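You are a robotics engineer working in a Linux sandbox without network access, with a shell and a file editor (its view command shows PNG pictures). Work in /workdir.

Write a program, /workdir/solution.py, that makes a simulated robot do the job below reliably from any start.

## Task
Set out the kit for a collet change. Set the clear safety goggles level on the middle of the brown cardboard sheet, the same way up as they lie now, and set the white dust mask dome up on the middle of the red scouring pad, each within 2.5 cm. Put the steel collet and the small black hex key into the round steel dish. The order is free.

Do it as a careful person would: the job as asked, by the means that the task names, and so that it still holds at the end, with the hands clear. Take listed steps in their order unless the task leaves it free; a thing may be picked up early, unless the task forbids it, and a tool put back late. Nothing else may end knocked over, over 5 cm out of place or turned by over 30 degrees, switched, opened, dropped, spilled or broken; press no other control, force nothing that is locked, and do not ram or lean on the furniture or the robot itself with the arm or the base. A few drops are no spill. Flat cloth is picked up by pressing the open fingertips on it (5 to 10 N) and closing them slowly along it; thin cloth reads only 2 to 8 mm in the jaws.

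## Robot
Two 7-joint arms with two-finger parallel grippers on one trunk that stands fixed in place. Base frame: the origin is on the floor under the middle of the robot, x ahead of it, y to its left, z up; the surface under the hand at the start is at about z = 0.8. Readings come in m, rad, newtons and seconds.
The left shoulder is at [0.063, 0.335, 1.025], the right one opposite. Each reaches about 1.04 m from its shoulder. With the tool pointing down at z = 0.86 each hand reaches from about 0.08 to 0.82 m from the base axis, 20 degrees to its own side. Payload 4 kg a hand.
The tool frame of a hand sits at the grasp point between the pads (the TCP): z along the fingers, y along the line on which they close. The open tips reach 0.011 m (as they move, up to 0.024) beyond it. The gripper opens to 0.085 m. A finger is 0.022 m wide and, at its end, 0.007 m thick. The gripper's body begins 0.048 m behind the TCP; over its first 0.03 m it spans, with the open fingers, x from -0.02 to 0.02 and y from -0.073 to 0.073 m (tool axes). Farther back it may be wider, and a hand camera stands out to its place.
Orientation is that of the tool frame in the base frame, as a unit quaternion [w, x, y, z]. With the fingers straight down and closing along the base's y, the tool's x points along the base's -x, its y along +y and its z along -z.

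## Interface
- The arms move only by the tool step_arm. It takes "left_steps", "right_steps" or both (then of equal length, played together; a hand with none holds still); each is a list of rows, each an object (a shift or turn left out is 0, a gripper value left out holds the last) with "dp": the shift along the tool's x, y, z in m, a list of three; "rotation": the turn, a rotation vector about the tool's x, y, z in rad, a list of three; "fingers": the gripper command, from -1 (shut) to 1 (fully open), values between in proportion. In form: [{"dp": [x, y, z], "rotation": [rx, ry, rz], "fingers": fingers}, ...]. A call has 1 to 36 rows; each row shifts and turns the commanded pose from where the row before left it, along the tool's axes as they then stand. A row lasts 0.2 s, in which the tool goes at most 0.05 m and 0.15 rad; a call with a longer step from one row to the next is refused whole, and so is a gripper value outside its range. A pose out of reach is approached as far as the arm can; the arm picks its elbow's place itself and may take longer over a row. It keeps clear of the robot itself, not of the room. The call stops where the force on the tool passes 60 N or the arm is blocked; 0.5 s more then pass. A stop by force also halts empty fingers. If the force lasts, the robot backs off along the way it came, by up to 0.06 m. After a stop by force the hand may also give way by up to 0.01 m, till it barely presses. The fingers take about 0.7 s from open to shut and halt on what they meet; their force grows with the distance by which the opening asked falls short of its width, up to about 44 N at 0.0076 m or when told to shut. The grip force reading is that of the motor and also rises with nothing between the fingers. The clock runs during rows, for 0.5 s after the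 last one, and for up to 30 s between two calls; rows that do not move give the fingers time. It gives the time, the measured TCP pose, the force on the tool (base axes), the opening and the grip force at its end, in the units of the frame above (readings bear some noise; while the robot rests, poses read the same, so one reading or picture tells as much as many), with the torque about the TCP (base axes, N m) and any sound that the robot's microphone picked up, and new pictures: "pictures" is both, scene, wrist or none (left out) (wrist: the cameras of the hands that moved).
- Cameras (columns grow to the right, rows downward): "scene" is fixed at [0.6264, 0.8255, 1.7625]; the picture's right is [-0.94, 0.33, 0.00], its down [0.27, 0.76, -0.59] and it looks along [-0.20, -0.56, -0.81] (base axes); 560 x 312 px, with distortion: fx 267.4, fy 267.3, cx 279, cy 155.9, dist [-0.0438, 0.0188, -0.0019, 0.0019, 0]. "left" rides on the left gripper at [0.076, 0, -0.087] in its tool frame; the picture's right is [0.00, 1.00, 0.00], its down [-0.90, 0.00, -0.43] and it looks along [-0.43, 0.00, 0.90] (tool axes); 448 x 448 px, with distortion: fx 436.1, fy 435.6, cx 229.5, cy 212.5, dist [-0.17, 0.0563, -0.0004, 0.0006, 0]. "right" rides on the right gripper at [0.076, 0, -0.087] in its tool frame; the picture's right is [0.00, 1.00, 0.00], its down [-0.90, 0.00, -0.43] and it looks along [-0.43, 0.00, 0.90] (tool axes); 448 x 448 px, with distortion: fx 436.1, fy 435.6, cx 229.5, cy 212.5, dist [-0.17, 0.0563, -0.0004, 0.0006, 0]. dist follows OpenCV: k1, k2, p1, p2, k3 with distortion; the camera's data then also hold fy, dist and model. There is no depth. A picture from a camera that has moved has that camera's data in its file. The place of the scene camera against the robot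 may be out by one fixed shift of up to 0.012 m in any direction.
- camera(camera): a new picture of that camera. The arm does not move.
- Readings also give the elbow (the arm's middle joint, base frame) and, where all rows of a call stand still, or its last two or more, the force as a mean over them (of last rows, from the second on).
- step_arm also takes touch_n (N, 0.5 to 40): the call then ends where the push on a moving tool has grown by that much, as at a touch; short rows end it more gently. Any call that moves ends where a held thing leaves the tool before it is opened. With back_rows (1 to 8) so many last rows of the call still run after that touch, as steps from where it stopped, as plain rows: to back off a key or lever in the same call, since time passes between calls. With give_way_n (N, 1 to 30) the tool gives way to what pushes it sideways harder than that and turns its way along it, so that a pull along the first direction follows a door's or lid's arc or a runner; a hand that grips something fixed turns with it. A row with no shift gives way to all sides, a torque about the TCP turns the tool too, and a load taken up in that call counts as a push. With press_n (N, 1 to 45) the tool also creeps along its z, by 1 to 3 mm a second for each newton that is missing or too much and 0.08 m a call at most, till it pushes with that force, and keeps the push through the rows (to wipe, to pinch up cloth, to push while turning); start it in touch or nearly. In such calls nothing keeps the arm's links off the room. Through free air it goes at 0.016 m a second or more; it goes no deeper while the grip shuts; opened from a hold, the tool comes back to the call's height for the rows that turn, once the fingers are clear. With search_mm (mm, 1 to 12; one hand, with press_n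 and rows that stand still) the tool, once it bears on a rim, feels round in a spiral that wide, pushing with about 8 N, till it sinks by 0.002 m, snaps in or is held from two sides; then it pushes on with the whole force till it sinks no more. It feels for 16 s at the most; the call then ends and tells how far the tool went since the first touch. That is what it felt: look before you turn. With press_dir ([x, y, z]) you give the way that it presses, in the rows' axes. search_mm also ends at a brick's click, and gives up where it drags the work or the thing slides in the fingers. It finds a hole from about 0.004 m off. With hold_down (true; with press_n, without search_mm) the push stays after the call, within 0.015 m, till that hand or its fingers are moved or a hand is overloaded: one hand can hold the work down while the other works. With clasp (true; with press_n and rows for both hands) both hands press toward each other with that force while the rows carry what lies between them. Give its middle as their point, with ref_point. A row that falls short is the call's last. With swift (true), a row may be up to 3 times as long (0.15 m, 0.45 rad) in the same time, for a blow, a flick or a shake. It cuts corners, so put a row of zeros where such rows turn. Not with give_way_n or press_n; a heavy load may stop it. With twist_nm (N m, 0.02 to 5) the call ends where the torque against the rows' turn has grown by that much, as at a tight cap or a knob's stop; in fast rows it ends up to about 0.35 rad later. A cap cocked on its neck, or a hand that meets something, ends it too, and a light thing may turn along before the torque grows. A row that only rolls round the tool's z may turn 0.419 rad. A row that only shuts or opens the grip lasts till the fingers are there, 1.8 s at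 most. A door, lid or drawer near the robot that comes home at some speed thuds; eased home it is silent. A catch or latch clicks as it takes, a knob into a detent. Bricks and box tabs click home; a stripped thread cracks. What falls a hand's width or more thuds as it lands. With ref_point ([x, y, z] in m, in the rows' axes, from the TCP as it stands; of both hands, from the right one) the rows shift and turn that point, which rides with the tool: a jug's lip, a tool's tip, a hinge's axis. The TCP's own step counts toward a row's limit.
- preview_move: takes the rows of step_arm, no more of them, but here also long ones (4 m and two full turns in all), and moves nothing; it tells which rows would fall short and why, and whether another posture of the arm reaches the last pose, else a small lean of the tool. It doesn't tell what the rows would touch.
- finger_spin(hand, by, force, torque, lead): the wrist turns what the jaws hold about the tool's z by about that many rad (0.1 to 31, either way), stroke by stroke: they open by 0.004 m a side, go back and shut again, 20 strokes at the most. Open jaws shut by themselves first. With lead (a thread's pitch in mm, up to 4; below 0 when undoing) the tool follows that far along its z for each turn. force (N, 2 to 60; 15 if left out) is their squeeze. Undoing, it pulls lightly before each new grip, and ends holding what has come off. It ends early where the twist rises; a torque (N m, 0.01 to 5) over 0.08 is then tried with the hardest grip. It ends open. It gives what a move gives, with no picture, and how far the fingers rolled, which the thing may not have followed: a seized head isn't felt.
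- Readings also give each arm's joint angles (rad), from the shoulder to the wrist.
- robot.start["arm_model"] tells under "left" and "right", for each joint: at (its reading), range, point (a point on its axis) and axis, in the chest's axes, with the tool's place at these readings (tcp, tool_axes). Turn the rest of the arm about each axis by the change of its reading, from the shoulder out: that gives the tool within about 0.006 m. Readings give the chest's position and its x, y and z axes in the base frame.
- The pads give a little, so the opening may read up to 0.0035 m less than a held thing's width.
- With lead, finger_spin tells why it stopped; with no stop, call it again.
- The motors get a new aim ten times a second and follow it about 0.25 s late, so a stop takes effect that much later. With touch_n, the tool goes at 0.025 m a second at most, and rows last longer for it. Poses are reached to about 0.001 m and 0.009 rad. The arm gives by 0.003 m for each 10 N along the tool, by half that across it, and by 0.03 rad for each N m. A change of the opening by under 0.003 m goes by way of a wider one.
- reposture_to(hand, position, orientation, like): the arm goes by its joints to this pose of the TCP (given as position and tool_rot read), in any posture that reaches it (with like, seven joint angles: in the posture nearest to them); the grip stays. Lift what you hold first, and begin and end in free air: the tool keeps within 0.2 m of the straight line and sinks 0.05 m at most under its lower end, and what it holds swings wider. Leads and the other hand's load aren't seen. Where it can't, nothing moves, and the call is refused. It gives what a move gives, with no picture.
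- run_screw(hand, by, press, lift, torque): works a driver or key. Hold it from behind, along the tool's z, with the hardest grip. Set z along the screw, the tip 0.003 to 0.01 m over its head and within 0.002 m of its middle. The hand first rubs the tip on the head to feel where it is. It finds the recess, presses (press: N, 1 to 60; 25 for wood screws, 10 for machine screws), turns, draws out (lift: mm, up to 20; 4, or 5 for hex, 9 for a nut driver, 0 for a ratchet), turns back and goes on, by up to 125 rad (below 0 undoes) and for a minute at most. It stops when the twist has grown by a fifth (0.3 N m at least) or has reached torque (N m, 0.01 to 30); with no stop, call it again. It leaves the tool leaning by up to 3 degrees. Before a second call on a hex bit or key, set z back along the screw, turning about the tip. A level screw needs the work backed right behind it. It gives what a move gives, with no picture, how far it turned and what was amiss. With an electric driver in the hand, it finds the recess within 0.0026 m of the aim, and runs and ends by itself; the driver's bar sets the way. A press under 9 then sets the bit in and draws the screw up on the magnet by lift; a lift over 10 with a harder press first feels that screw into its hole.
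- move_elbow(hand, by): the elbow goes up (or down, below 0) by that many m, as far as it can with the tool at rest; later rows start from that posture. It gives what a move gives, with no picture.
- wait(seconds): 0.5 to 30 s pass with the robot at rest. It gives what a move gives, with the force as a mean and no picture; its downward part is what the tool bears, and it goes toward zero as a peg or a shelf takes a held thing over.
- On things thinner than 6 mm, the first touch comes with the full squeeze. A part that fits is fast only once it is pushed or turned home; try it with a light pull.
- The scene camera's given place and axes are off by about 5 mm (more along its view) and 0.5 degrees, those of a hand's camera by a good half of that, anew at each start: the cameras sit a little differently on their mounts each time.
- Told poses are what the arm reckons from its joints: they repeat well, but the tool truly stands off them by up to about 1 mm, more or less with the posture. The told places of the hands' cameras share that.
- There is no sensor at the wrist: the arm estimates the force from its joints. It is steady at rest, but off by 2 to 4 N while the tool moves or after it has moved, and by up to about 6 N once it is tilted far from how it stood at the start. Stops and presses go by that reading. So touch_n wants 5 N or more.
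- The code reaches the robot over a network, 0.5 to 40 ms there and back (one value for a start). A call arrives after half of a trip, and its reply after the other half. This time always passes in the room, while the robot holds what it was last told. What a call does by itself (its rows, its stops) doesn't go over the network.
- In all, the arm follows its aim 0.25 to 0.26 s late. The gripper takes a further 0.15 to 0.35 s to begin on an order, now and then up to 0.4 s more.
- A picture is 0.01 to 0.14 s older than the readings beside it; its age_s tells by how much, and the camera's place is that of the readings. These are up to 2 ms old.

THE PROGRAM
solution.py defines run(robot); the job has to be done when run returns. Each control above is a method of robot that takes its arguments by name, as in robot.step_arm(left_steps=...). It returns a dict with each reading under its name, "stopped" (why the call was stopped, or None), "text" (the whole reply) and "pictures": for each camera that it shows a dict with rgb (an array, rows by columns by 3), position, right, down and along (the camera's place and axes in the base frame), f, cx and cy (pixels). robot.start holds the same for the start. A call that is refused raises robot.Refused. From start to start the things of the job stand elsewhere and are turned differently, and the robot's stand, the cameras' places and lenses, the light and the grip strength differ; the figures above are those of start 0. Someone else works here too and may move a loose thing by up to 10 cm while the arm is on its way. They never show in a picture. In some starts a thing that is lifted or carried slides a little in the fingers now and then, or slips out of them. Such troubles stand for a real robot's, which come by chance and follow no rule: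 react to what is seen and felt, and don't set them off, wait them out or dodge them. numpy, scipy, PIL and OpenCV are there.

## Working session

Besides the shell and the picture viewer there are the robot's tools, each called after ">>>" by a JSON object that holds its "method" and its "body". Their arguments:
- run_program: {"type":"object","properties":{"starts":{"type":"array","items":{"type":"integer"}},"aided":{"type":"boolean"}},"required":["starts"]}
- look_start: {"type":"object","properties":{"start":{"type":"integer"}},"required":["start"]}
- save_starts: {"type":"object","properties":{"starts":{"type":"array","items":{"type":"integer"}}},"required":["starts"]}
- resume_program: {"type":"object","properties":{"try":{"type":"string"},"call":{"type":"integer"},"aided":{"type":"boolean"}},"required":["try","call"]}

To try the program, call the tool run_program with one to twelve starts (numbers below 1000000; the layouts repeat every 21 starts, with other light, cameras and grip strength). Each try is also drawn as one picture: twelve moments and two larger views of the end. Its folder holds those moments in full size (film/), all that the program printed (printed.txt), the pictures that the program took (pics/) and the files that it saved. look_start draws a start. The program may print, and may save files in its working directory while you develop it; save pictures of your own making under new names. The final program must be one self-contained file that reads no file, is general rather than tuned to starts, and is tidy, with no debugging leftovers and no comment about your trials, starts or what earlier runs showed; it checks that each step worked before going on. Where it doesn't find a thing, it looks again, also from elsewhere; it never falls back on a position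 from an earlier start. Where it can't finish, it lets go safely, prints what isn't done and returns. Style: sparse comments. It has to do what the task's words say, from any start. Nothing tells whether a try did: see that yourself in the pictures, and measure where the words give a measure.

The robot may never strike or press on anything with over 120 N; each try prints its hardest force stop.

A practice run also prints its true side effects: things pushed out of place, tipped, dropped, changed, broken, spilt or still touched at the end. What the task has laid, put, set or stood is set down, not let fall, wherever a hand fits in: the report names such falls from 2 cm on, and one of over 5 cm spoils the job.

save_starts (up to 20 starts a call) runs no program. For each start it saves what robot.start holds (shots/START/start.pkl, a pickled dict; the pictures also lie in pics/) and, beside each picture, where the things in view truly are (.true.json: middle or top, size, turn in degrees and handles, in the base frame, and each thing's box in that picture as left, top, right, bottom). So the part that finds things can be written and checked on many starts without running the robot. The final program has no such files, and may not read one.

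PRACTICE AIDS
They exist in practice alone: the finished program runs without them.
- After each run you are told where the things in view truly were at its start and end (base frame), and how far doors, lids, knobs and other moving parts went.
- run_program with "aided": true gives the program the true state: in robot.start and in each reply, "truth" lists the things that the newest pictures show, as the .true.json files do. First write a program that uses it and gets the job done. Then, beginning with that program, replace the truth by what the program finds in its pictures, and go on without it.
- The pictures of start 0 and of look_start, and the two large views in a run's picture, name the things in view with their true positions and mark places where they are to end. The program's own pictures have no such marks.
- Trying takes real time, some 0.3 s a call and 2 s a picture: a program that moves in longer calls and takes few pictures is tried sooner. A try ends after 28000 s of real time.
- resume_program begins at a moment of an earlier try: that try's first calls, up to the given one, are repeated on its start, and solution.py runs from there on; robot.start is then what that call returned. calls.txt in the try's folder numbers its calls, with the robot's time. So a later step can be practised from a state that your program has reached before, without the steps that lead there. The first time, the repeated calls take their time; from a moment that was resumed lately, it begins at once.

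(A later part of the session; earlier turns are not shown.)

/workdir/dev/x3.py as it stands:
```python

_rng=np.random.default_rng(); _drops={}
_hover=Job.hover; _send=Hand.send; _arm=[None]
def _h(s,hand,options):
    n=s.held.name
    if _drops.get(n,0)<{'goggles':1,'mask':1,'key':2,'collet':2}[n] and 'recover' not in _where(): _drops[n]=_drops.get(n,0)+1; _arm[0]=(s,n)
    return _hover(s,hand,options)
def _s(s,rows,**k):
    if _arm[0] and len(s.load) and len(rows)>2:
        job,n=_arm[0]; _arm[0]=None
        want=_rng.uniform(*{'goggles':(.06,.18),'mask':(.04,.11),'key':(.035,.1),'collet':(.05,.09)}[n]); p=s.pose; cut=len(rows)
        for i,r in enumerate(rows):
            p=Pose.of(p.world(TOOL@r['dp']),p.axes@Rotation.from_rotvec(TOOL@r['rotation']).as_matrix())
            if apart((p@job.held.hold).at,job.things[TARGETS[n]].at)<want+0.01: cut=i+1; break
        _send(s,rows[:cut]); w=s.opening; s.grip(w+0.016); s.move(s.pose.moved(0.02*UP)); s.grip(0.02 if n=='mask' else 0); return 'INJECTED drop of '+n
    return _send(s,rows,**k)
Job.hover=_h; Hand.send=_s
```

```bash
cd /workdir/dev && wc -l p*.py harness.py x3.py && cat build.sh ed.py && cat p0_head.py
```

```text
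  139 p0_head.py
  387 p1_vision.py
  167 p2_motion.py
  449 p3_job.py
   63 harness.py
   17 x3.py
 1222 total
#!/bin/bash
cd /workdir/dev; cat p0_head.py p1_vision.py p2_motion.py p3_job.py > clean.py; cat clean.py "$@" > ../solution.py; python3 -c "import clean" && python3 -m py_compile ../solution.py && wc -l clean.py
def sub(f,a,b,n=1):
    s=open(f).read(); assert s.count(a)>=1,(f,a[:60]); assert n!=1 or s.count(a)==1,('multi',a[:60]); open(f,'w').write(s.replace(a,b))
def between(f,a,z,b):
    s=open(f).read(); i=s.index(a); j=s.index(z,i+1) if z else len(s); open(f,'w').write(s[:i]+b+s[j:])
H,V,M,J='p0_head.py','p1_vision.py','p2_motion.py','p3_job.py'
"""Set out the kit for a collet change: goggles on the cardboard, mask on the pad, key and collet in the dish."""
from collections import namedtuple
from contextlib import suppress
from copy import copy
from functools import lru_cache
from itertools import product

import cv2
import numpy as np
from scipy.interpolate import CubicSpline
from scipy.spatial.transform import Rotation

BENCH = 0.8
OPEN = 0.085
UP = np.array([0.0, 0.0, 1.0])

# A hand's poses use axes with x ahead and z up while the fingers point down; TOOL maps them to the tool's axes.
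TOOL = np.diag([-1.0, 1.0, -1.0])
EYE = np.array([-0.076, 0.0, 0.087])
SIDESTEP = np.array([0.0, 0.06, 0.0])
POSTURE = [-0.9, 0.45, -1.4, 1.45, 0.45, 1.7, 2.55]

SLABS = {"pad": (0.15, 0.10, 0.009), "sheet": (0.25, 0.23, 0.005), "brush": (0.095, 0.036, 0.034)}
DISH_FLOOR, DISH_RIM = (0.0395, 0.004), (0.0502, 0.041)
KEY_TIP, KEY_BEND, KEY_HOOK = np.array([[0.05, 0, 0], [-0.05, 0, 0], [-0.05, -0.026, 0]])
COLLET_PROFILE = [(0.012, -0.021), (0.0143, -0.005), (0.0165, 0.012), (0.0135, 0.021)]
MASK_PROFILE = [(0.06, 0.0), (0.054, 0.025), (0.046, 0.043), (0.017, 0.063)]


# ---------------------------------------------------------------- geometry

def heading(degrees):
    angle = np.radians(degrees)
    return np.stack([np.cos(angle), np.sin(angle), np.zeros_like(angle)], -1)


def bearing(vector):
    return np.degrees(np.arctan2(vector[1], vector[0]))


def wrap(degrees):
    return (degrees + 180) % 360 - 180


def above(place, height):
    return np.array([place[0], place[1], BENCH + height])


def apart(a, b):
    return np.hypot(a[0] - b[0], a[1] - b[1])


def lattice(*axes):
    return np.stack(np.meshgrid(*axes, indexing="ij"), -1).reshape(-1, len(axes))


def block(x, y, z, step=0.012):
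    return lattice(*(np.linspace(a, b, 2 + int((b - a) / step)) for a, b in (x, y, z)))


def revolve(profile, count=20):
    return np.vstack([radius * heading(np.arange(count) * 360 / count) + z * UP for radius, z in profile])


class Pose:
    """A place with a turn about the vertical, a lean that raises its x axis and a roll about that axis, in degrees."""

    def __init__(self, at, yaw=0.0, lean=0.0, roll=0.0):
        self.at = np.array(at, float)
        self.yaw, self.lean, self.roll = self.angles = np.array([yaw, lean, roll], float)
        self.axes = Rotation.from_euler("ZYX", [yaw, -lean, roll], degrees=True).as_matrix()

    @classmethod
    def of(cls, at, axes):
        yaw, pitch, roll = Rotation.from_matrix(axes).as_euler("ZYX", degrees=True)
        return cls(at, yaw, -pitch, roll)

    def world(self, points):
        return self.at + np.asarray(points) @ self.axes.T

    def local(self, points):
        return (points - self.at) @ self.axes

    def inverse(self):
        return Pose.of(-self.at @ self.axes, self.axes.T)

    def __matmul__(self, other):
        return Pose.of(self.world(other.at), self.axes @ other.axes)

    def moved(self, shift):
        return Pose(self.at + shift, *self.angles)

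    def slid(self, shift):
        return Pose(self.world(shift), *self.angles)

    def with_yaw(self, yaw):
        return Pose(self.at, yaw, self.lean, self.roll)

    def steps_to(self, goal, step, degrees):
        shift, swing = goal.at - self.at, goal.angles - self.angles
        count = int(max(np.linalg.norm(shift) / step, np.abs(swing).sum() / degrees)) + 1
        return [Pose(self.at + t * shift, *(self.angles + t * swing)) for t in np.arange(1, count + 1) / count]


def tip_reach(opening):
    return np.interp(opening, [0, 0.025, 0.045, 0.065, OPEN], [0.0243, 0.0238, 0.0218, 0.018, 0.011])


def finger_parts(opening):
    inner, tip = opening / 2, -tip_reach(opening)
    parts = [block((-0.011, 0.011), (inner, inner + 0.007), (tip, tip + 0.038)),
             block((-0.008, 0.008), (inner + 0.007, inner + 0.0135), (tip + 0.006, tip + 0.043), 0.009),
             block((-0.018, 0.018), (inner, inner + 0.03), (tip + 0.044, tip + 0.07), 0.02),
             block((-0.02, 0.02), (0, 0.066 + opening / 12), (0.048, 0.09), 0.025)]
    return parts + [part * [1, -1, 1] for part in parts]


@lru_cache
def hand_points(opening):
    wrist = revolve([(0.043, z) for z in np.arange(0.09, 0.24, 0.025)], 12)
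    connector = block((0.04, 0.057), (-0.02, 0.02), (0.074, 0.12), 0.025)
    camera = block((-0.1, -0.064), (-0.016, 0.016), (0.076, 0.112), 0.02)
    sensor_bar = block((-0.079, -0.03), (-0.05, 0.05), (0.125, 0.16), 0.04)
    return np.vstack(finger_parts(opening) + [wrist, connector, camera, sensor_bar])


def strap_points(degrees):
    """The goggles' strap, which droops towards its back; x points there from the visor."""
    radius = CubicSpline(range(-96, 97, 24), [72.6, 84.9, 85.6, 81, 78.4, 81, 85.6, 84.9, 72.6])(degrees)
    height = CubicSpline(range(-96, 97, 48), [39, 19, 9, 19, 39])(degrees)
    return (radius[:, None] * heading(degrees) + height[:, None] * UP) / 1000


SHAPES = {"key": np.vstack([np.linspace(KEY_TIP, KEY_BEND, 26), np.linspace(KEY_BEND, KEY_HOOK, 7)]),
          "collet": revolve(COLLET_PROFILE, 12),
          "mask": revolve(MASK_PROFILE),
          "goggles": revolve([(0.085, 0.0), (0.085, 0.038), (0.085, 0.076), (0.04, 0.0)])}
```

```bash
cd /workdir/dev && cat p1_vision.py
```

```text
# ---------------------------------------------------------------- vision

# Round edges: radius, height, brighter side (1 inside, -1 outside, 0 either), weight.
DISH_EDGES = [(DISH_FLOOR[0], 0.003, 1, 0.6), (*DISH_RIM, 0, 0.4)]
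COLLET_EDGES = [(0.0135, 0.042, 1, 0.4), (0.0028, 0.042, -1, 0.4), (0.0163, 0.034, 0, 0.2)]
VALVE_EDGES = [(0.016, 0.062, 0, 1.0)]


def log_colour(rgb):
    return np.log(cv2.GaussianBlur(np.float32(rgb), (0, 0), 0.8) + 6)


def colour_cast(pictures):
    colour = np.vstack([log_colour(picture["rgb"])[::4, ::4].reshape(-1, 3) for picture in pictures])
    tint = colour - colour.mean(1, keepdims=True)
    return np.median(tint, 0)


class View:
    def __init__(self, picture, shift=(0, 0, 0), cast=(0, 0, 0)):
        self.eye = np.asarray(picture["position"], float) + shift
        self.axes = np.array([picture["right"], picture["down"], picture["along"]], float)
        self.focal = np.float32([picture["f"], picture.get("fy", picture["f"])])
        self.centre = np.float32([picture["cx"], picture["cy"]])
        self.scale = self.focal[0] * 0.94 / (self.eye[2] - BENCH)
        self.distortion = np.float32(picture.get("dist", np.zeros(5)))
        colour = log_colour(picture["rgb"]) - np.float32(cast)
        self.light = colour.mean(2)
        self.red = colour[..., 0] - colour[..., 1]
        self.blue = colour[..., 2] - colour[..., 1]
        self.free = np.pad(np.ones_like(self.light[8:-8, 8:-8]), 8)

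    def pixels(self, points):
        local = np.float32((points - self.eye) @ self.axes.T)
        x, y = (np.clip(local[..., i] / np.maximum(local[..., 2], 1e-3), -2, 2) for i in (0, 1))
        k1, k2, p1, p2, k3 = self.distortion
        r = x * x + y * y
        gain = 1 + r * (k1 + r * (k2 + r * k3))
        bent = [x * gain + 2 * p1 * x * y + p2 * (r + 2 * x * x), y * gain + 2 * p2 * x * y + p1 * (r + 2 * y * y)]
        return np.stack(bent, -1) * self.focal + self.centre

    def seen_from(self, pose):
        view = copy(self)
        view.eye, view.axes = pose.local(self.eye), self.axes @ pose.axes
        return view

    def silhouette(self, points):
        hull = cv2.convexHull(self.pixels(points).astype(np.int32))
        return cv2.polylines(cv2.fillConvexPoly(np.zeros_like(self.free), hull, 1), [hull], True, 1, 12)

    def hide(self, points):
        self.free *= 1 - self.silhouette(points)

    def sample(self, image, points):
        """The image's values at a 2-D array of points, and whether each point is in sight."""
        values, seen = [], []
        for start in range(0, len(points), 20000):
            where = self.pixels(points[start:start + 20000])
            values.append(cv2.remap(np.float32(image), where, None, cv2.INTER_LINEAR, borderMode=cv2.BORDER_REPLICATE))
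            seen.append(cv2.remap(self.free, where, None, cv2.INTER_NEAREST))
        return np.vstack(values), np.vstack(seen)

    def coloured(self, name):
        red, blue = self.red, self.blue
        return {"red": (red > 0.5) & (blue > -0.4),
                "brown": (red > 0.06) & (red < 0.4) & (blue < -0.09) & (blue > -0.5) & (red - blue > 0.22),
                "green": (red < -0.45) & (blue < -0.25),
                "blue": (blue - red > 0.33) & (blue > 0.18)}[name]


class Patch:
    """A level grid over an area of the bench, which is given by its lowest and highest corner."""

    def __init__(self, area, step):
        x, y = (np.arange(a, max(b, a + 0.01), step) for a, b in zip(*area))
        self.step = step
        self.grid = lattice(x, y, [BENCH]).reshape(len(x), len(y), 3)

    def at(self, height):
        return self.grid + height * UP

    def colour(self, views, name, height):
        """How much of each cell has the colour, and whether any view shows the cell."""
        samples = np.array([view.sample(view.coloured(name), self.at(height)) for view in views])
        seen = samples[:, 1].sum(0)
        return samples.prod(1).sum(0) / np.maximum(seen, 1), seen > 0

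    def offsets(self, reach):
        ticks = np.arange(-int(reach / self.step) - 1, int(reach / self.step) + 2) * self.step
        return lattice(ticks, ticks, [0]).reshape(len(ticks), len(ticks), 3)

    def peak(self, score):
        i, j = np.unravel_index(np.argmax(score[1:-1, 1:-1]), np.subtract(score.shape, 2))
        place = self.grid[i + 1, j + 1].copy()
        for axis, (a, b, c) in enumerate((score[i:i + 3, j + 1], score[i + 1, j:j + 3])):
            place[axis] += self.step * np.clip((c - a) / (2 * (2 * b - a - c) + 1e-9), -0.5, 0.5)
        return float(score[i + 1, j + 1]), place


def around(place, reach):
    return place[:2] - reach, place[:2] + reach


def correlate(image, kernel):
    return cv2.filter2D(np.float32(image), -1, np.float32(kernel), borderType=cv2.BORDER_CONSTANT)


def best(results):
    return max(results, key=lambda result: result[0], default=(0.0, None))


def widened(area, margin):
    return area[0] - margin, area[1] + margin


def placed(trials, points):
    """The points of a thing for many trial poses, each a row of x, y, z, yaw, lean and roll."""
    axes = Rotation.from_euler("ZYX", trials[:, 3:] * [1, -1, 1], degrees=True).as_matrix()
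    return trials[:, None, :3] + np.asarray(points) @ axes.transpose(0, 2, 1)


def turned(spots, step, lean=0):
    yaws = np.arange(0, 360, step)
    return np.c_[np.repeat(spots, len(yaws), 0), np.tile(lattice(yaws, [lean], [0]), (len(spots), 1))]


def evolve(score, trials, spread):
    """The best pose and its score, by varying the best trials less and less."""
    if not len(trials):
        return 0.0, None
    random = np.random.default_rng(0)
    for scale in (1, 1, 0.7, 0.5, 0.35, 0.25, 0.15, 0.1):
        fittest = trials[np.argsort(score(trials))[-100:]]
        varied = np.repeat(fittest, 2000 // len(fittest), 0)
        trials = np.vstack([fittest, varied + scale * np.array(spread) * random.normal(size=varied.shape)])
    scores = score(trials)
    winner = trials[np.argmax(scores)]
    return float(scores.max()), Pose(winner[:3], *winner[3:])


def evidence(views, images, points, least_seen=0.75):
    """The mean of the views' images over each row of points; rows that are largely out of sight count for less."""
    samples = np.array([view.sample(image, points) for view, image in zip(views, images)])
    return samples.prod(1).sum((0, 2)) / np.maximum(samples[:, 1].sum((0, 2)), least_seen * points.shape[1])


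def mounting_error(picture, pose, light):
    """The hand camera's shift on its mount, from where the open fingers show in its pictures."""
    view = View(picture)
    points, outward = [], []
    for side, t in product((-1, 1), np.linspace(0.15, 0.85, 6)):
        inner = 0.04265
        points += [[-0.011, side * (inner + 0.006 * t), -0.011], [-0.011 + 0.022 * t, side * inner, -0.011],
                   [0.011, side * (inner + 0.0018 * t), -0.011 + 0.033 * t]]
        outward += [[-0.5, 0, -0.7], [0, -side, 0], [0, -side, 0]]
    shift = np.zeros(3)
    for reach, gap in ((0.012, 0.0007), (0.003, 0.0003)):
        shifts = shift + lattice(*[np.linspace(-reach, reach, 25)] * 3)
        outside, inside = (view.sample(light, pose.world(points + s * np.array(outward) - shifts[:, None]))[0]
                           for s in (gap, -gap))
        shift = shifts[np.argmax(np.tanh((outside - inside) / 0.5).mean(1))]
    return shift + [0.0028, 0, 0]


def edge_score(view, patch, edges, level=0.0):
    total = 0
    for radius, height, brighter, weight in edges:
        light, seen = view.sample(view.light, patch.at(level + height))
        gx, gy = np.gradient(cv2.GaussianBlur(light, (0, 0), 0.7))
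        scale = cv2.erode(seen, None) / np.sqrt(gx * gx + gy * gy + 0.015 ** 2)
        gx, gy = gx * scale, gy * scale
        x, y, _ = np.moveaxis(patch.offsets(radius + 0.002), -1, 0)
        ring = np.exp(-((np.hypot(x, y) - radius) / 0.0008) ** 2)
        ring, angle = ring / ring.sum(), np.arctan2(y, x)
        if brighter:
            gx, gy = -brighter * gx, -brighter * gy
        else:
            gx, gy, angle = gx * gx - gy * gy, 2 * gx * gy, 2 * angle
        agreement = correlate(gx, ring * np.cos(angle)) + correlate(gy, ring * np.sin(angle))
        total = total + weight * agreement / np.maximum(correlate(seen, ring), 0.8)
    return total


def find_console(views, area):
    """The place on the bench below the green button, which has the blue one 0.1 m to its right."""
    patch = Patch(area, 0.002)
    green, blue = (cv2.GaussianBlur(patch.colour(views, name, 0.05)[0], (0, 0), 3) for name in ("green", "blue"))
    score, place = patch.peak(np.sqrt(green * np.roll(blue, 50, 1)))
    return score, Pose(place + [0.004, 0, 0])


def find_dish(views, area):
    patch = Patch(widened(area, 0.05), 0.001)
    score, place = best(patch.peak(edge_score(view, patch, DISH_EDGES)) for view in views)
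    return score, Pose(place)


def find_mask(views, area, level=0.0):
    patch = Patch(widened(area, 0.04), 0.001)
    disc = np.linalg.norm(patch.offsets(0.042), axis=-1) < 0.042
    results = []
    for view in views:
        light, seen = view.sample(view.light, patch.at(level + 0.043))
        white = np.clip((light - np.percentile(view.light[view.free > 0], 35)) / 0.4, 0, 1) * seen
        dome = correlate(white, disc / disc.sum()) / np.maximum(correlate(seen, disc / disc.sum()), 0.8)
        results.append(patch.peak(edge_score(view, patch, VALVE_EDGES, level) * dome ** 2))
    score, place = best(results)
    return score, Pose(above(place, level))


def find_collet(views, area, level=0.0):
    patch = Patch(widened(area, 0.015), 0.001)
    score, place = best(patch.peak(edge_score(view, patch, COLLET_EDGES, level)) for view in views)
    return score, Pose(above(place, level + 0.021))


def find_lying_collet(views, area, level=0.0):
    """By strokes along its cone and round its ends and groove, which the edges in the picture have to follow."""
    def skin(x, radius, turn):
        return [x, radius * np.sin(np.radians(turn)), radius * np.cos(np.radians(turn))]

    strokes = [skin(x, radius, turn) for turn in (-90, -35, 35, 90)
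               for x, radius in np.linspace((-0.02, 0.012), (0.008, 0.016), 5)]
    strokes += [skin(x, radius, turn) for x, radius in ((-0.0215, 0.012), (0.011, 0.016), (0.015, 0.015), (0.021, 0.012))
                for turn in np.linspace(-70, 70, 5)]
    grains, spots = [], []
    grid = Patch(area, 0.004).at(level + 0.015)
    for view in views:
        down, right = np.gradient(view.light)
        grain = (right + 1j * down) ** 2
        parts = cv2.GaussianBlur(np.dstack([grain.real, grain.imag, np.abs(grain)]), (0, 0), 1)
        grains.append(parts / (parts[..., 2:] + 0.02 ** 2))
        busy, seen = view.sample(cv2.GaussianBlur(grains[-1][..., 2], (0, 0), 0.008 * view.scale), grid)
        spots.append(grid[busy * seen > 0.55])

    def score(trials):
        total = count = 0
        for view, grain in zip(views, grains):
            rays = view.eye - trials[:, :3]
            facing = np.degrees(np.arctan2((rays * heading(trials[:, 3] - 90)).sum(1), rays[:, 2]))
            points = placed(np.c_[trials[:, :5], facing], strokes).reshape(len(trials), -1, 5, 3)
            angles = 2 * np.angle(np.diff(view.pixels(points) @ [1, 1j])).reshape(len(trials), -1)
            values, seen = view.sample(grain, (points[:, :, 1:] + points[:, :, :-1]).reshape(len(trials), -1, 3) / 2)
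            total -= seen * (values[..., 0] * np.cos(angles) + values[..., 1] * np.sin(angles))
            count += seen.mean(1)
        lengthwise, crosswise = total.reshape(len(trials), 2, -1).mean(2).T.clip(0)
        return np.sqrt(lengthwise * crosswise) / np.maximum(count, 0.8)

    fit, axis = evolve(score, turned(np.unique(np.vstack(spots), axis=0), 20, 8), (0.002, 0.002, 0, 6, 0, 0))
    return fit, axis and axis @ Pose((0, 0, 0), 0, -90)


def find_slab(views, area, name, cover=None):
    """A coloured rectangle; what the points of its cover, the mask or the goggles, hide doesn't count against it."""
    length, width, height = SLABS[name]
    reach = np.hypot(length, width) / 2 + 0.015
    patch = Patch(widened(area, reach), 0.003)
    share, seen = patch.colour(views, "red" if name == "pad" else "brown", height)
    hidden = np.zeros_like(share)
    if cover is not None:
        shadows = [view.sample(view.silhouette(cover), patch.at(height))[0] for view in views]
        hidden = (1 - share) * cv2.dilate(np.max(shadows, 0), None, iterations=2)
    results = []
    for yaw in range(0, 180, 2):
        beyond = (np.abs(Pose((0, 0, 0), yaw).local(patch.offsets(reach))) - [length / 2, width / 2, 1]).max(-1)
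        inside = np.clip(0.5 - beyond / patch.step, 0, 1)
        border = (beyond < 0.012) * (1 - inside)
        inside, border = inside / inside.sum(), border / border.sum()
        score = correlate(seen * (2 * share - 1 + hidden), inside) / np.maximum(1 - correlate(hidden, inside), 0.2)
        results.append((*patch.peak(cv2.GaussianBlur(score - correlate(share, border), (0, 0), 0.7)), yaw))
    score, place, yaw = best(results)
    return score, Pose(place, yaw)


def find_goggles(views, area, level=0.0):
    """By the blue strap and its ends."""
    blues = [np.float32(view.coloured("blue")) for view in views]
    wide = [cv2.dilate(blue, None, iterations=int(0.005 * view.scale)) for view, blue in zip(views, blues)]
    sharp = [np.sqrt(cv2.GaussianBlur(blue, (0, 0), 0.0015 * view.scale)) for view, blue in zip(views, blues)]
    strap, beyond = strap_points(np.linspace(-88, 88, 45)), strap_points(np.array([-96, -93, 93, 96]))
    grid = Patch(widened(area, 0.08), 0.004).at(level + 0.009)
    trials = turned(grid[np.any([np.prod(view.sample(blue, grid), 0) for view, blue in zip(views, wide)], 0)], 6)
    if not len(trials):
        return 0.0, None
    trials[:, :3] = placed(trials, -strap_points(np.zeros(1)))[:, 0]
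    trials = trials[np.argsort(evidence(views, wide, placed(trials, strap[::4]), 0.5))[-500:]]

    def score(trials):
        return evidence(views, sharp, placed(trials, strap), 0.5) - 0.1 * evidence(views, sharp, placed(trials, beyond))

    return evolve(score, trials, (0.002, 0.002, 0, 2, 0, 0))


def follow_goggles(view, goggles):
    offsets = lattice(*[np.linspace(-0.006, 0.006, 7)] * 2, [0])
    strap = goggles.world(strap_points(np.linspace(-80, 80, 41)))
    return evidence([view], [view.coloured("blue")], strap + offsets[:, None], 0.4).max() ** 4, goggles


def thin_dark(view, scale):
    disc = cv2.getStructuringElement(cv2.MORPH_ELLIPSE, (2 * int(0.005 * scale) + 3,) * 2)
    grey = (view.blue - view.red < 0.33) & (view.red < 0.45)
    depth = cv2.morphologyEx(view.light, cv2.MORPH_BLACKHAT, disc) * grey
    return cv2.GaussianBlur(np.clip((depth - 0.17) / 0.55, 0, 1), (0, 0), 0.0008 * scale)


def shaft_score(views, darks, trials, half=0.048, beyond=(0.0535, 0.058, 0.066)):
    least_seen = np.where(trials[:, 4], 1.7, 0.8)
    inside = evidence(views, darks, placed(trials, lattice(np.linspace(-half, half, 12), [0], [0])), least_seen)
    clears = [1 - dark for dark in darks]
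    ends = [evidence(views, clears, placed(trials, side * lattice(beyond, [0], [0]))) for side in (-1, 1)]
    return inside - 0.25 * (2 - sum(ends))


def find_hook(views, darks, shafts):
    """How clearly the short arm shows at the near end of one of the shafts, and the key's pose by it."""
    trials = np.array([[*shaft.at, shaft.yaw, shaft.lean, roll] for shaft, roll in product(shafts, range(-90, 270, 3))])

    def along(distances, offsets=(0,)):
        return np.max([evidence(views, darks, placed(trials, KEY_BEND - lattice([x], distances, [0]))) for x in offsets], 0)

    crossing = np.minimum(*(along(distances, np.linspace(-0.006, 0.006, 5)) for distances in ([0.034, 0.039], [-0.009, -0.014])))
    scores = along([0.009, 0.013, 0.017, 0.021, 0.0245]) - 0.4 * along([0.029, 0.034]) - 0.8 * crossing
    scores -= 0.15 * np.abs(np.sin(np.radians(trials[:, 5])))
    winner = trials[np.argmax(scores)]
    return scores.max(), Pose(winner[:3], *winner[3:])


def find_key(views, area, level=0.0):
    """Flat or propped up; a short arm that doesn't show hangs over the bench's near edge."""
    darks = [thin_dark(view, view.scale) for view in views]
    grid = Patch(widened(area, 0.015), 0.002).at(level + 0.002)
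    spots = grid[np.prod(views[0].sample(darks[0], grid), 0) > 0.6]
    if not len(spots):
        return 0.0, None
    flat = turned(spots[::1 + len(spots) // 1500], 3)
    flat = flat[np.abs(wrap(flat[:, 3])) <= 90]
    flat = flat[np.argsort(shaft_score(views[:1], darks, flat, 0.03, (0.068, 0.08)))[-600:]]

    raised = np.repeat(flat, 30, 0)
    heights, slopes = np.random.default_rng(0).uniform((0, -0.8), (0.06, 0.8), (len(raised), 2)).T
    rays = views[0].eye - raised[:, :3]
    rays /= rays[:, 2:]
    x, y, z = (heading(raised[:, 3]) + slopes[:, None] * rays).T
    raised[:, :3] += heights[:, None] * rays
    raised[:, 3:5] = np.degrees([np.arctan2(y, x), np.arctan2(z, np.hypot(x, y))]).T

    def score(trials):
        lowest = trials[:, 2] - 0.05 * np.abs(np.sin(np.radians(trials[:, 4])))
        return shaft_score(views, darks, trials) - (np.abs(lowest - BENCH - 0.036) > 0.04)

    fits = evolve(score, flat, (0.002, 0.002, 0, 1.5, 0, 0)), evolve(score, raised, (0.002, 0.002, 0.003, 2, 4, 0))
    fit, shaft = fits[int(level == DISH_FLOOR[1] or fits[1][0] > fits[0][0] + 0.06)]
    shafts = sorted([shaft, Pose(shaft.at, shaft.yaw + 180, -shaft.lean)], key=lambda pose: abs(wrap(pose.yaw)))
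    hook, key = find_hook(views, darks, shafts)
    if hook < 0.45:
        return 0.9 * fit, Pose(shaft.at, shafts[0].yaw, shafts[0].lean, 90)
    return fit, key if shaft.lean else Pose(key.at, key.yaw, 0, 180 * (key.roll > 90))


def follow_key(view, key):
    darks = [thin_dark(view, view.focal[0] / np.linalg.norm(key.at - view.eye))]
    offsets = np.linspace(-0.006, 0.006, 25)[:, None] * heading(key.yaw + 90)
    scores = evidence([view], darks, key.world(SHAPES["key"][1:24]) + offsets[:, None], 0.35)
    return scores.max(), key.moved(offsets[scores > scores.max() - 0.1].mean(0))


def find_held_key(view, hand, hold):
    """Where the key sits in the hand, by its short arm; it can slide and pivot between the pads."""
    views, darks = [view.seen_from(hand)], [thin_dark(view, view.focal[0] / 0.11)]
    marks = [(0.7, [(0, -0.01, 0), (0, -0.017, 0), (0, -0.0245, 0)]), (0.3, [(0.01, 0, 0), (0.02, 0, 0)]),
             (-0.5, [(0, -0.0275, 0), (0, -0.032, 0)]), (-0.5, [(0, 0.007, 0), (0, 0.012, 0)]),
             (-0.1, [(-0.0035, -0.017, 0), (0.0035, -0.017, 0)])]

    def depth(trials):
        return trials[:, 2] - trials[:, 0] * np.tan(np.radians(trials[:, 4])) * np.cos(np.radians(trials[:, 3]))

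    before = np.array([[*hold.at, *hold.angles]])

    def score(trials):
        fit = sum(weight * evidence(views, darks, placed(trials, KEY_BEND + points)) for weight, points in marks)
        return fit - np.abs(trials - before) @ [1, 0, 0, 0.01, 0.002, 0.002] - 30 * np.abs(depth(trials) - depth(before))

    trials = before + lattice(np.arange(-0.016, 0.017, 0.002), [0], [0], [0], range(-20, 21, 5), range(-180, 180, 15))
    return evolve(score, trials, (0.001, 0.001, 0.0005, 0.5, 3, 4))
```

```bash
cd /workdir/dev && cat p2_motion.py && cat harness.py x3.py
```

```text
# ---------------------------------------------------------------- clearance

# Boxes from the place below the green button: console, buttons, switches, emergency stop, guard post, guard, machine.
FIXTURES = [((0.008, -0.292, -0.2), (0.1, 0.038, 0.197)),
            ((-0.008, -0.115, 0.035), (0.02, 0.015, 0.065)),
            ((-0.025, -0.265, 0.037), (0.02, -0.152, 0.068)),
            ((-0.031, -0.236, 0.114), (0.02, -0.194, 0.156)),
            ((-0.012, 0.23, -0.2), (0.04, 0.272, 0.155)),
            ((0.03, 0.12, -0.2), (0.3, 0.272, 0.155)),
            ((0.035, 0.27, -0.2), (0.3, 0.55, 0.1))]
DRUMS = {"collet": [(0.0145, -0.021, -0.003), (0.0165, -0.003, 0.021)],
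         "mask": [(0.06, -0.01, 0.035), (0.046, 0, 0.056), (0.018, 0, 0.063)],
         "goggles": [(0.088, -0.01, 0.077)]}


def box_distance(points, low, high):
    beyond = np.maximum(low - points, points - high)
    return np.linalg.norm(np.maximum(beyond, 0), axis=-1) + np.minimum(beyond.max(-1), 0)


def segment_distance(points, a, b):
    span = np.subtract(b, a)
    t = np.clip((points - a) @ span / (span @ span), 0, 1)
    return np.linalg.norm(points - a - t[..., None] * span, axis=-1)


def distance_to(name, pose, points):
    local = pose.local(points)
    section = np.stack([np.hypot(local[..., 0], local[..., 1]), local[..., 2]], -1)
    if name == "console":
        return np.min([box_distance(local, *box) for box in FIXTURES], 0)
    if name in SLABS:
        length, width, height = SLABS[name]
        return box_distance(local, (-length / 2, -width / 2, -0.1), (length / 2, width / 2, height))
    if name == "dish":
        return segment_distance(section, DISH_FLOOR, DISH_RIM) - 0.0015
    if name == "key":
        return np.minimum(*(segment_distance(local, KEY_BEND, end) for end in (KEY_TIP, KEY_HOOK))) - 0.0025
    return np.min([box_distance(section, (-1, bottom), (radius, top)) for radius, bottom, top in DRUMS[name]], 0)


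def room(things, points, snug=()):
    """The clearance of point sets as a share of the wanted margin: 1 is ample, 0 touches."""
    share = np.ones(points.shape[:-2])
    flat = points.reshape(-1, 3)
    low, high = flat.min(0), flat.max(0)
    for name, pose in things.items():
        if name == "console" or box_distance(pose.at, low, high) < 0.19:
            margin = 0.022 if name == "console" else 0.005 if name in snug else 0.012
            share = np.minimum(share, distance_to(name, pose, points).min(-1) / margin)
    return share


# ---------------------------------------------------------------- hands

class Setback(Exception):
    """A step didn't work; the job has to look again before it goes on."""


class Hand:
    def __init__(self, robot, side):
        self.robot, self.side = robot, side
        self.sign = 1 if side == "left" else -1
        self.shoulder = np.array([0.063, 0.335 * self.sign, 1.025])
        self.read(robot.start)
        self.load = np.empty((0, 3))
        self.pictures = [robot.start["pictures"][side]]
        self.shift, self.cast = np.zeros(3), np.zeros(3)

    def read(self, reply):
        w, *xyz = reply[f"{self.side}_tool_rot"]
        pose = Pose.of(reply[f"{self.side}_position"], Rotation.from_quat([*xyz, w]).as_matrix() @ TOOL)
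        wrist = np.degrees(2.8 - reply[f"{self.side}_joint angles"][6])
        self.pose = pose.with_yaw(pose.yaw + self.sign * 360 * round((wrist - self.winding(pose)) / 360))
        self.opening = reply[f"{self.side}_grip_width"]
        self.squeeze = reply[f"{self.side}_grasp_force"]

    def winding(self, pose):
        """Degrees that the wrist is turned from its stop, which lies where the camera faces away from the shoulder."""
        return self.sign * (pose.yaw - bearing(pose.at - self.shoulder))

    def unwound(self, pose):
        return pose.with_yaw(pose.yaw - self.sign * 360 * np.floor((self.winding(pose) + 28) / 360))

    def overhead(self, place, lean=0, swing=0):
        pose = Pose(place, 0, lean)
        return pose.with_yaw(self.sign * (max(0, -5 - self.winding(pose)) + swing))

    def strain(self, pose):
        winding = self.winding(pose)
        stretch = np.linalg.norm(pose.world((0, 0, 0.31)) - self.shoulder)
        return (max(0, 10 - winding, winding - 300) / 300 + abs(pose.yaw - self.pose.yaw) / 2500
                + 10 * max(0, stretch - 0.7) + max(0, abs(pose.lean) + abs(pose.roll) / 2 - 40) / 8)

    def body(self):
        return np.vstack([hand_points(round(self.opening, 3)), self.load])

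    def rows(self, path):
        rows = []
        for a, b in zip([self.pose] + path, path):
            swing = Rotation.from_matrix(a.axes.T @ b.axes).as_rotvec()
            rows.append({"dp": (TOOL @ a.local(b.at)).tolist(), "rotation": (TOOL @ swing).tolist()})
        return rows

    def send(self, rows, **options):
        reply = self.robot.step_arm(**{f"{self.side}_steps": rows}, **options)
        self.read(reply)
        return reply["stopped"]

    def path(self, goals, step, degrees):
        return [pose for a, b in zip([self.pose, *goals], goals) for pose in a.steps_to(b, step, degrees)]

    def reaches(self, *goals):
        rows = self.rows(self.path(goals, 0.15, 40))
        return "fall short" not in self.robot.preview_move(**{f"{self.side}_steps": rows})["text"]

    def move(self, *goals, step=0.045):
        rows = self.rows(self.path(goals, step, 8.3))
        for start in range(0, len(rows), 36):
            stopped = self.send(rows[start:start + 36])
            if stopped:
                raise Setback(f"the {self.side} hand {stopped}")
        if np.linalg.norm(self.pose.at - goals[-1].at) > 0.008 or np.abs(self.pose.angles - goals[-1].angles).max() > 4:
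            raise Setback(f"the {self.side} hand fell short")

    def feel(self, goal):
        """Go slowly to the goal or to the first touch; gives the distance that was left."""
        self.send(self.rows(self.path([goal], 0.004, 3))[:36], touch_n=6)
        return np.linalg.norm(self.pose.at - goal.at)

    def go_home(self):
        """Rise, then take the elbow-out posture that the planning counts on."""
        self.send(self.rows(self.path([self.pose.moved((1.15 - self.pose.at[2]) * UP)], 0.035, 8)))
        home = Pose((0.4, 0.33 * self.sign, 1.15))
        *xyz, w = Rotation.from_matrix(home.axes @ TOOL).as_quat().tolist()
        self.read(self.robot.reposture_to(hand=self.side, position=home.at.tolist(), orientation=[w, *xyz],
                                          like=POSTURE))

    def grip(self, opening):
        self.send([{"fingers": float(np.clip(2 * opening / OPEN - 1, -1, 1))}])

    def settle(self):
        self.read(self.robot.wait(seconds=1))

    def withdraw(self, opening):
        if opening > self.opening:
            self.grip(opening)
        self.move(self.pose.slid(0.055 * UP), step=0.012)
        self.grip(OPEN)

    def look_twice(self):
        first = self.look()
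        self.move(self.pose.slid(SIDESTEP))
        return [first, self.look()]

    def look(self):
        picture = self.robot.camera(camera=self.side)["pictures"][self.side]
        if len(self.pictures) < 5 and self.opening > OPEN - 0.0005:
            self.pictures.append(picture)
            self.cast = colour_cast(self.pictures)
            self.shift = mounting_error(picture, self.pose, np.mean([View(p).light for p in self.pictures], 0))
        view = View(picture, self.pose.axes @ self.shift, self.cast)
        for part in finger_parts(self.opening):
            view.hide(self.pose.world(part))
        return view




# ================= practice harness
import pickle as _pk, time as _tm, traceback as _tb, inspect as _in
_N={'mask':'dust mask','key':'four millimetre hex key','collet':'steel collet','goggles':'safety goggles','dish':'weighing dish','pad':'scouring pad','sheet':'cardboard sheet','brush':'nail brush','console':'green start button'}
_LOG=[]; _T={}; _S=[]; _print=print
def _log(*a): _LOG.append(' '.join(str(x) for x in a))
def print(*a): _log('!!',*a); _print(f'[{_P.n}]',*[str(x)[:150] for x in a])
def _where(): return '>'.join(f.function for f in _in.stack(0)[::-1] if not f.function.startswith(('_','<')) and f.function not in('run','f','main','send','move'))[-48:]
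class _P:
    n=0
    def __init__(s,r): s.r=r; s.start=r.start; s.Refused=r.Refused; s.last=r.start; s.note(r.start)
    def note(s,o):
        for t in o.get('truth') or []:
            old=_T.get(t['name']); _T[t['name']]=t
            if old and 'size' in t and t['name'] in _N.values() and (np.linalg.norm(np.subtract(old['centre'],t['centre']))>0.0025 or abs(old['tilt']-t['tilt'])>3):
                _log('      TRUE',t['name'],old['centre'],'->',t['centre'],'yaw',t['yaw'],'tilt',t['tilt'],t['foot_top_z'])
    def __getattr__(s,name):
        def f(**k):
            o=getattr(s.r,name)(**k); _P.n+=1
            if name=='preview_move':
                if 'short' in o['text']: _log(_P.n,'preview',o['text'][:120])
            elif name=='camera': s.pic=o['pictures'][k['camera']]; _log(_P.n,'pic#%d'%len(_S),_where())
            else:
                s.last=o; h=k.get('hand') or ('left' if 'left_steps' in k else 'right'); w,*v=o[h+'_tool_rot']
                p=Pose.of(o[h+'_position'],Rotation.from_quat([*v,w]).as_matrix()@TOOL)
                _log(_P.n,'t%.0f'%o['clock'],h[0],_where(),len(k.get(h+'_steps',[])),p.at.round(4),p.angles.round(0),'w',o[h+'_grip_width'],o[h+'_grasp_force'],'F',o[h+'_ft_force'],'q3,7',o[h+'_joint angles'][2],o[h+'_joint angles'][6],(o['stopped'] or '')[:130],[l for l in o['text'].split('\n') if 'sound' in l or 'heard' in l] or '')
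            s.note(o); return o
        return f
_look=Hand.look
def _l(s):
    v=_look(s); _S.append(dict(pic=s.robot.pic,side=s.side,pose=(s.pose.at,*s.pose.angles),opening=s.opening,load=s.load,shift=s.shift,cast=s.cast,truth=dict(_T),where=_where(),call=_P.n)); return v
Hand.look=_l
def _err(name,pose):
    t=_T.get(_N[name])
    if not t or pose is None: return ''
    c=np.array(t['centre']); p=pose.at
    if name=='key': p=pose.world((-0.001,-0.0118,0))
    if name=='mask': c=c-0.0035*heading(t['yaw']+90)
    dy={'key':0,'goggles':90}.get(name)
    return 'ERR %s %s'%(((p-c)[:3 if name=='key' else 2]*1000).round(1),'' if dy is None else round(wrap(pose.yaw-t['yaw']-dy),1))
def _wrapf(fn,name):
    g=globals()[fn]
    def _f(*a,**k):
        r=g(*a,**k); n=name or a[2]
        q=a[1]@r[1] if 'held' in fn else r[1]
        _log('   ',fn,n,'%.2f'%r[0],r[1] and (r[1].at.round(3),r[1].angles.round(0)),_err(n,q),(a[2].at.round(3),a[2].angles.round(0)) if 'held' in fn else ''); return r
    globals()[fn]=_f
for _fn in [k for k in globals() if k.startswith(('find_','follow_')) and k!='find_hook']: _wrapf(_fn,None if _fn=='find_slab' else _fn.split('_')[-1])
for _k in FINDERS: FINDERS[_k]=globals()['find_'+_k]
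_ch=Job.choose
def _c(s,hand,options,*a):
    r=_ch(hand,options,*a); _log('    choose',a[0][-22:],'cost %.2f'%[o[0] for o in options if o[1] is r[0]][0],r[0][-1].at.round(3),r[0][-1].angles.round(0)); return r
Job.choose=_c
_run=run
def run(robot):
    t=_tm.process_time(); p=_P(robot)
    try:
        if '_before' in globals(): _before(p)
        _run(p)
    except Exception: _log(_tb.format_exc()); _print(_tb.format_exc()[-900:])
    _print('cpu %.0f pics %d'%(_tm.process_time()-t,len(_S)))
    open('log.txt','w').write('\n'.join(_LOG).replace('array','')+'\n'); _pk.dump(_S,open('shots.pkl','wb'))

_rng=np.random.default_rng(); _drops={}
_hover=Job.hover; _send=Hand.send; _arm=[None]
def _h(s,hand,options):
    n=s.held.name
    if _drops.get(n,0)<{'goggles':1,'mask':1,'key':2,'collet':2}[n] and 'recover' not in _where(): _drops[n]=_drops.get(n,0)+1; _arm[0]=(s,n)
    return _hover(s,hand,options)
def _s(s,rows,**k):
    if _arm[0] and len(s.load) and len(rows)>2:
        job,n=_arm[0]; _arm[0]=None
        want=_rng.uniform(*{'goggles':(.06,.18),'mask':(.04,.11),'key':(.035,.1),'collet':(.05,.09)}[n]); p=s.pose; cut=len(rows)
        for i,r in enumerate(rows):
            p=Pose.of(p.world(TOOL@r['dp']),p.axes@Rotation.from_rotvec(TOOL@r['rotation']).as_matrix())
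            if apart((p@job.held.hold).at,job.things[TARGETS[n]].at)<want+0.01: cut=i+1; break
        _send(s,rows[:cut]); w=s.opening; s.grip(w+0.016); s.move(s.pose.moved(0.02*UP)); s.grip(0.02 if n=='mask' else 0); return 'INJECTED drop of '+n
    return _send(s,rows,**k)
Job.hover=_h; Hand.send=_s
```

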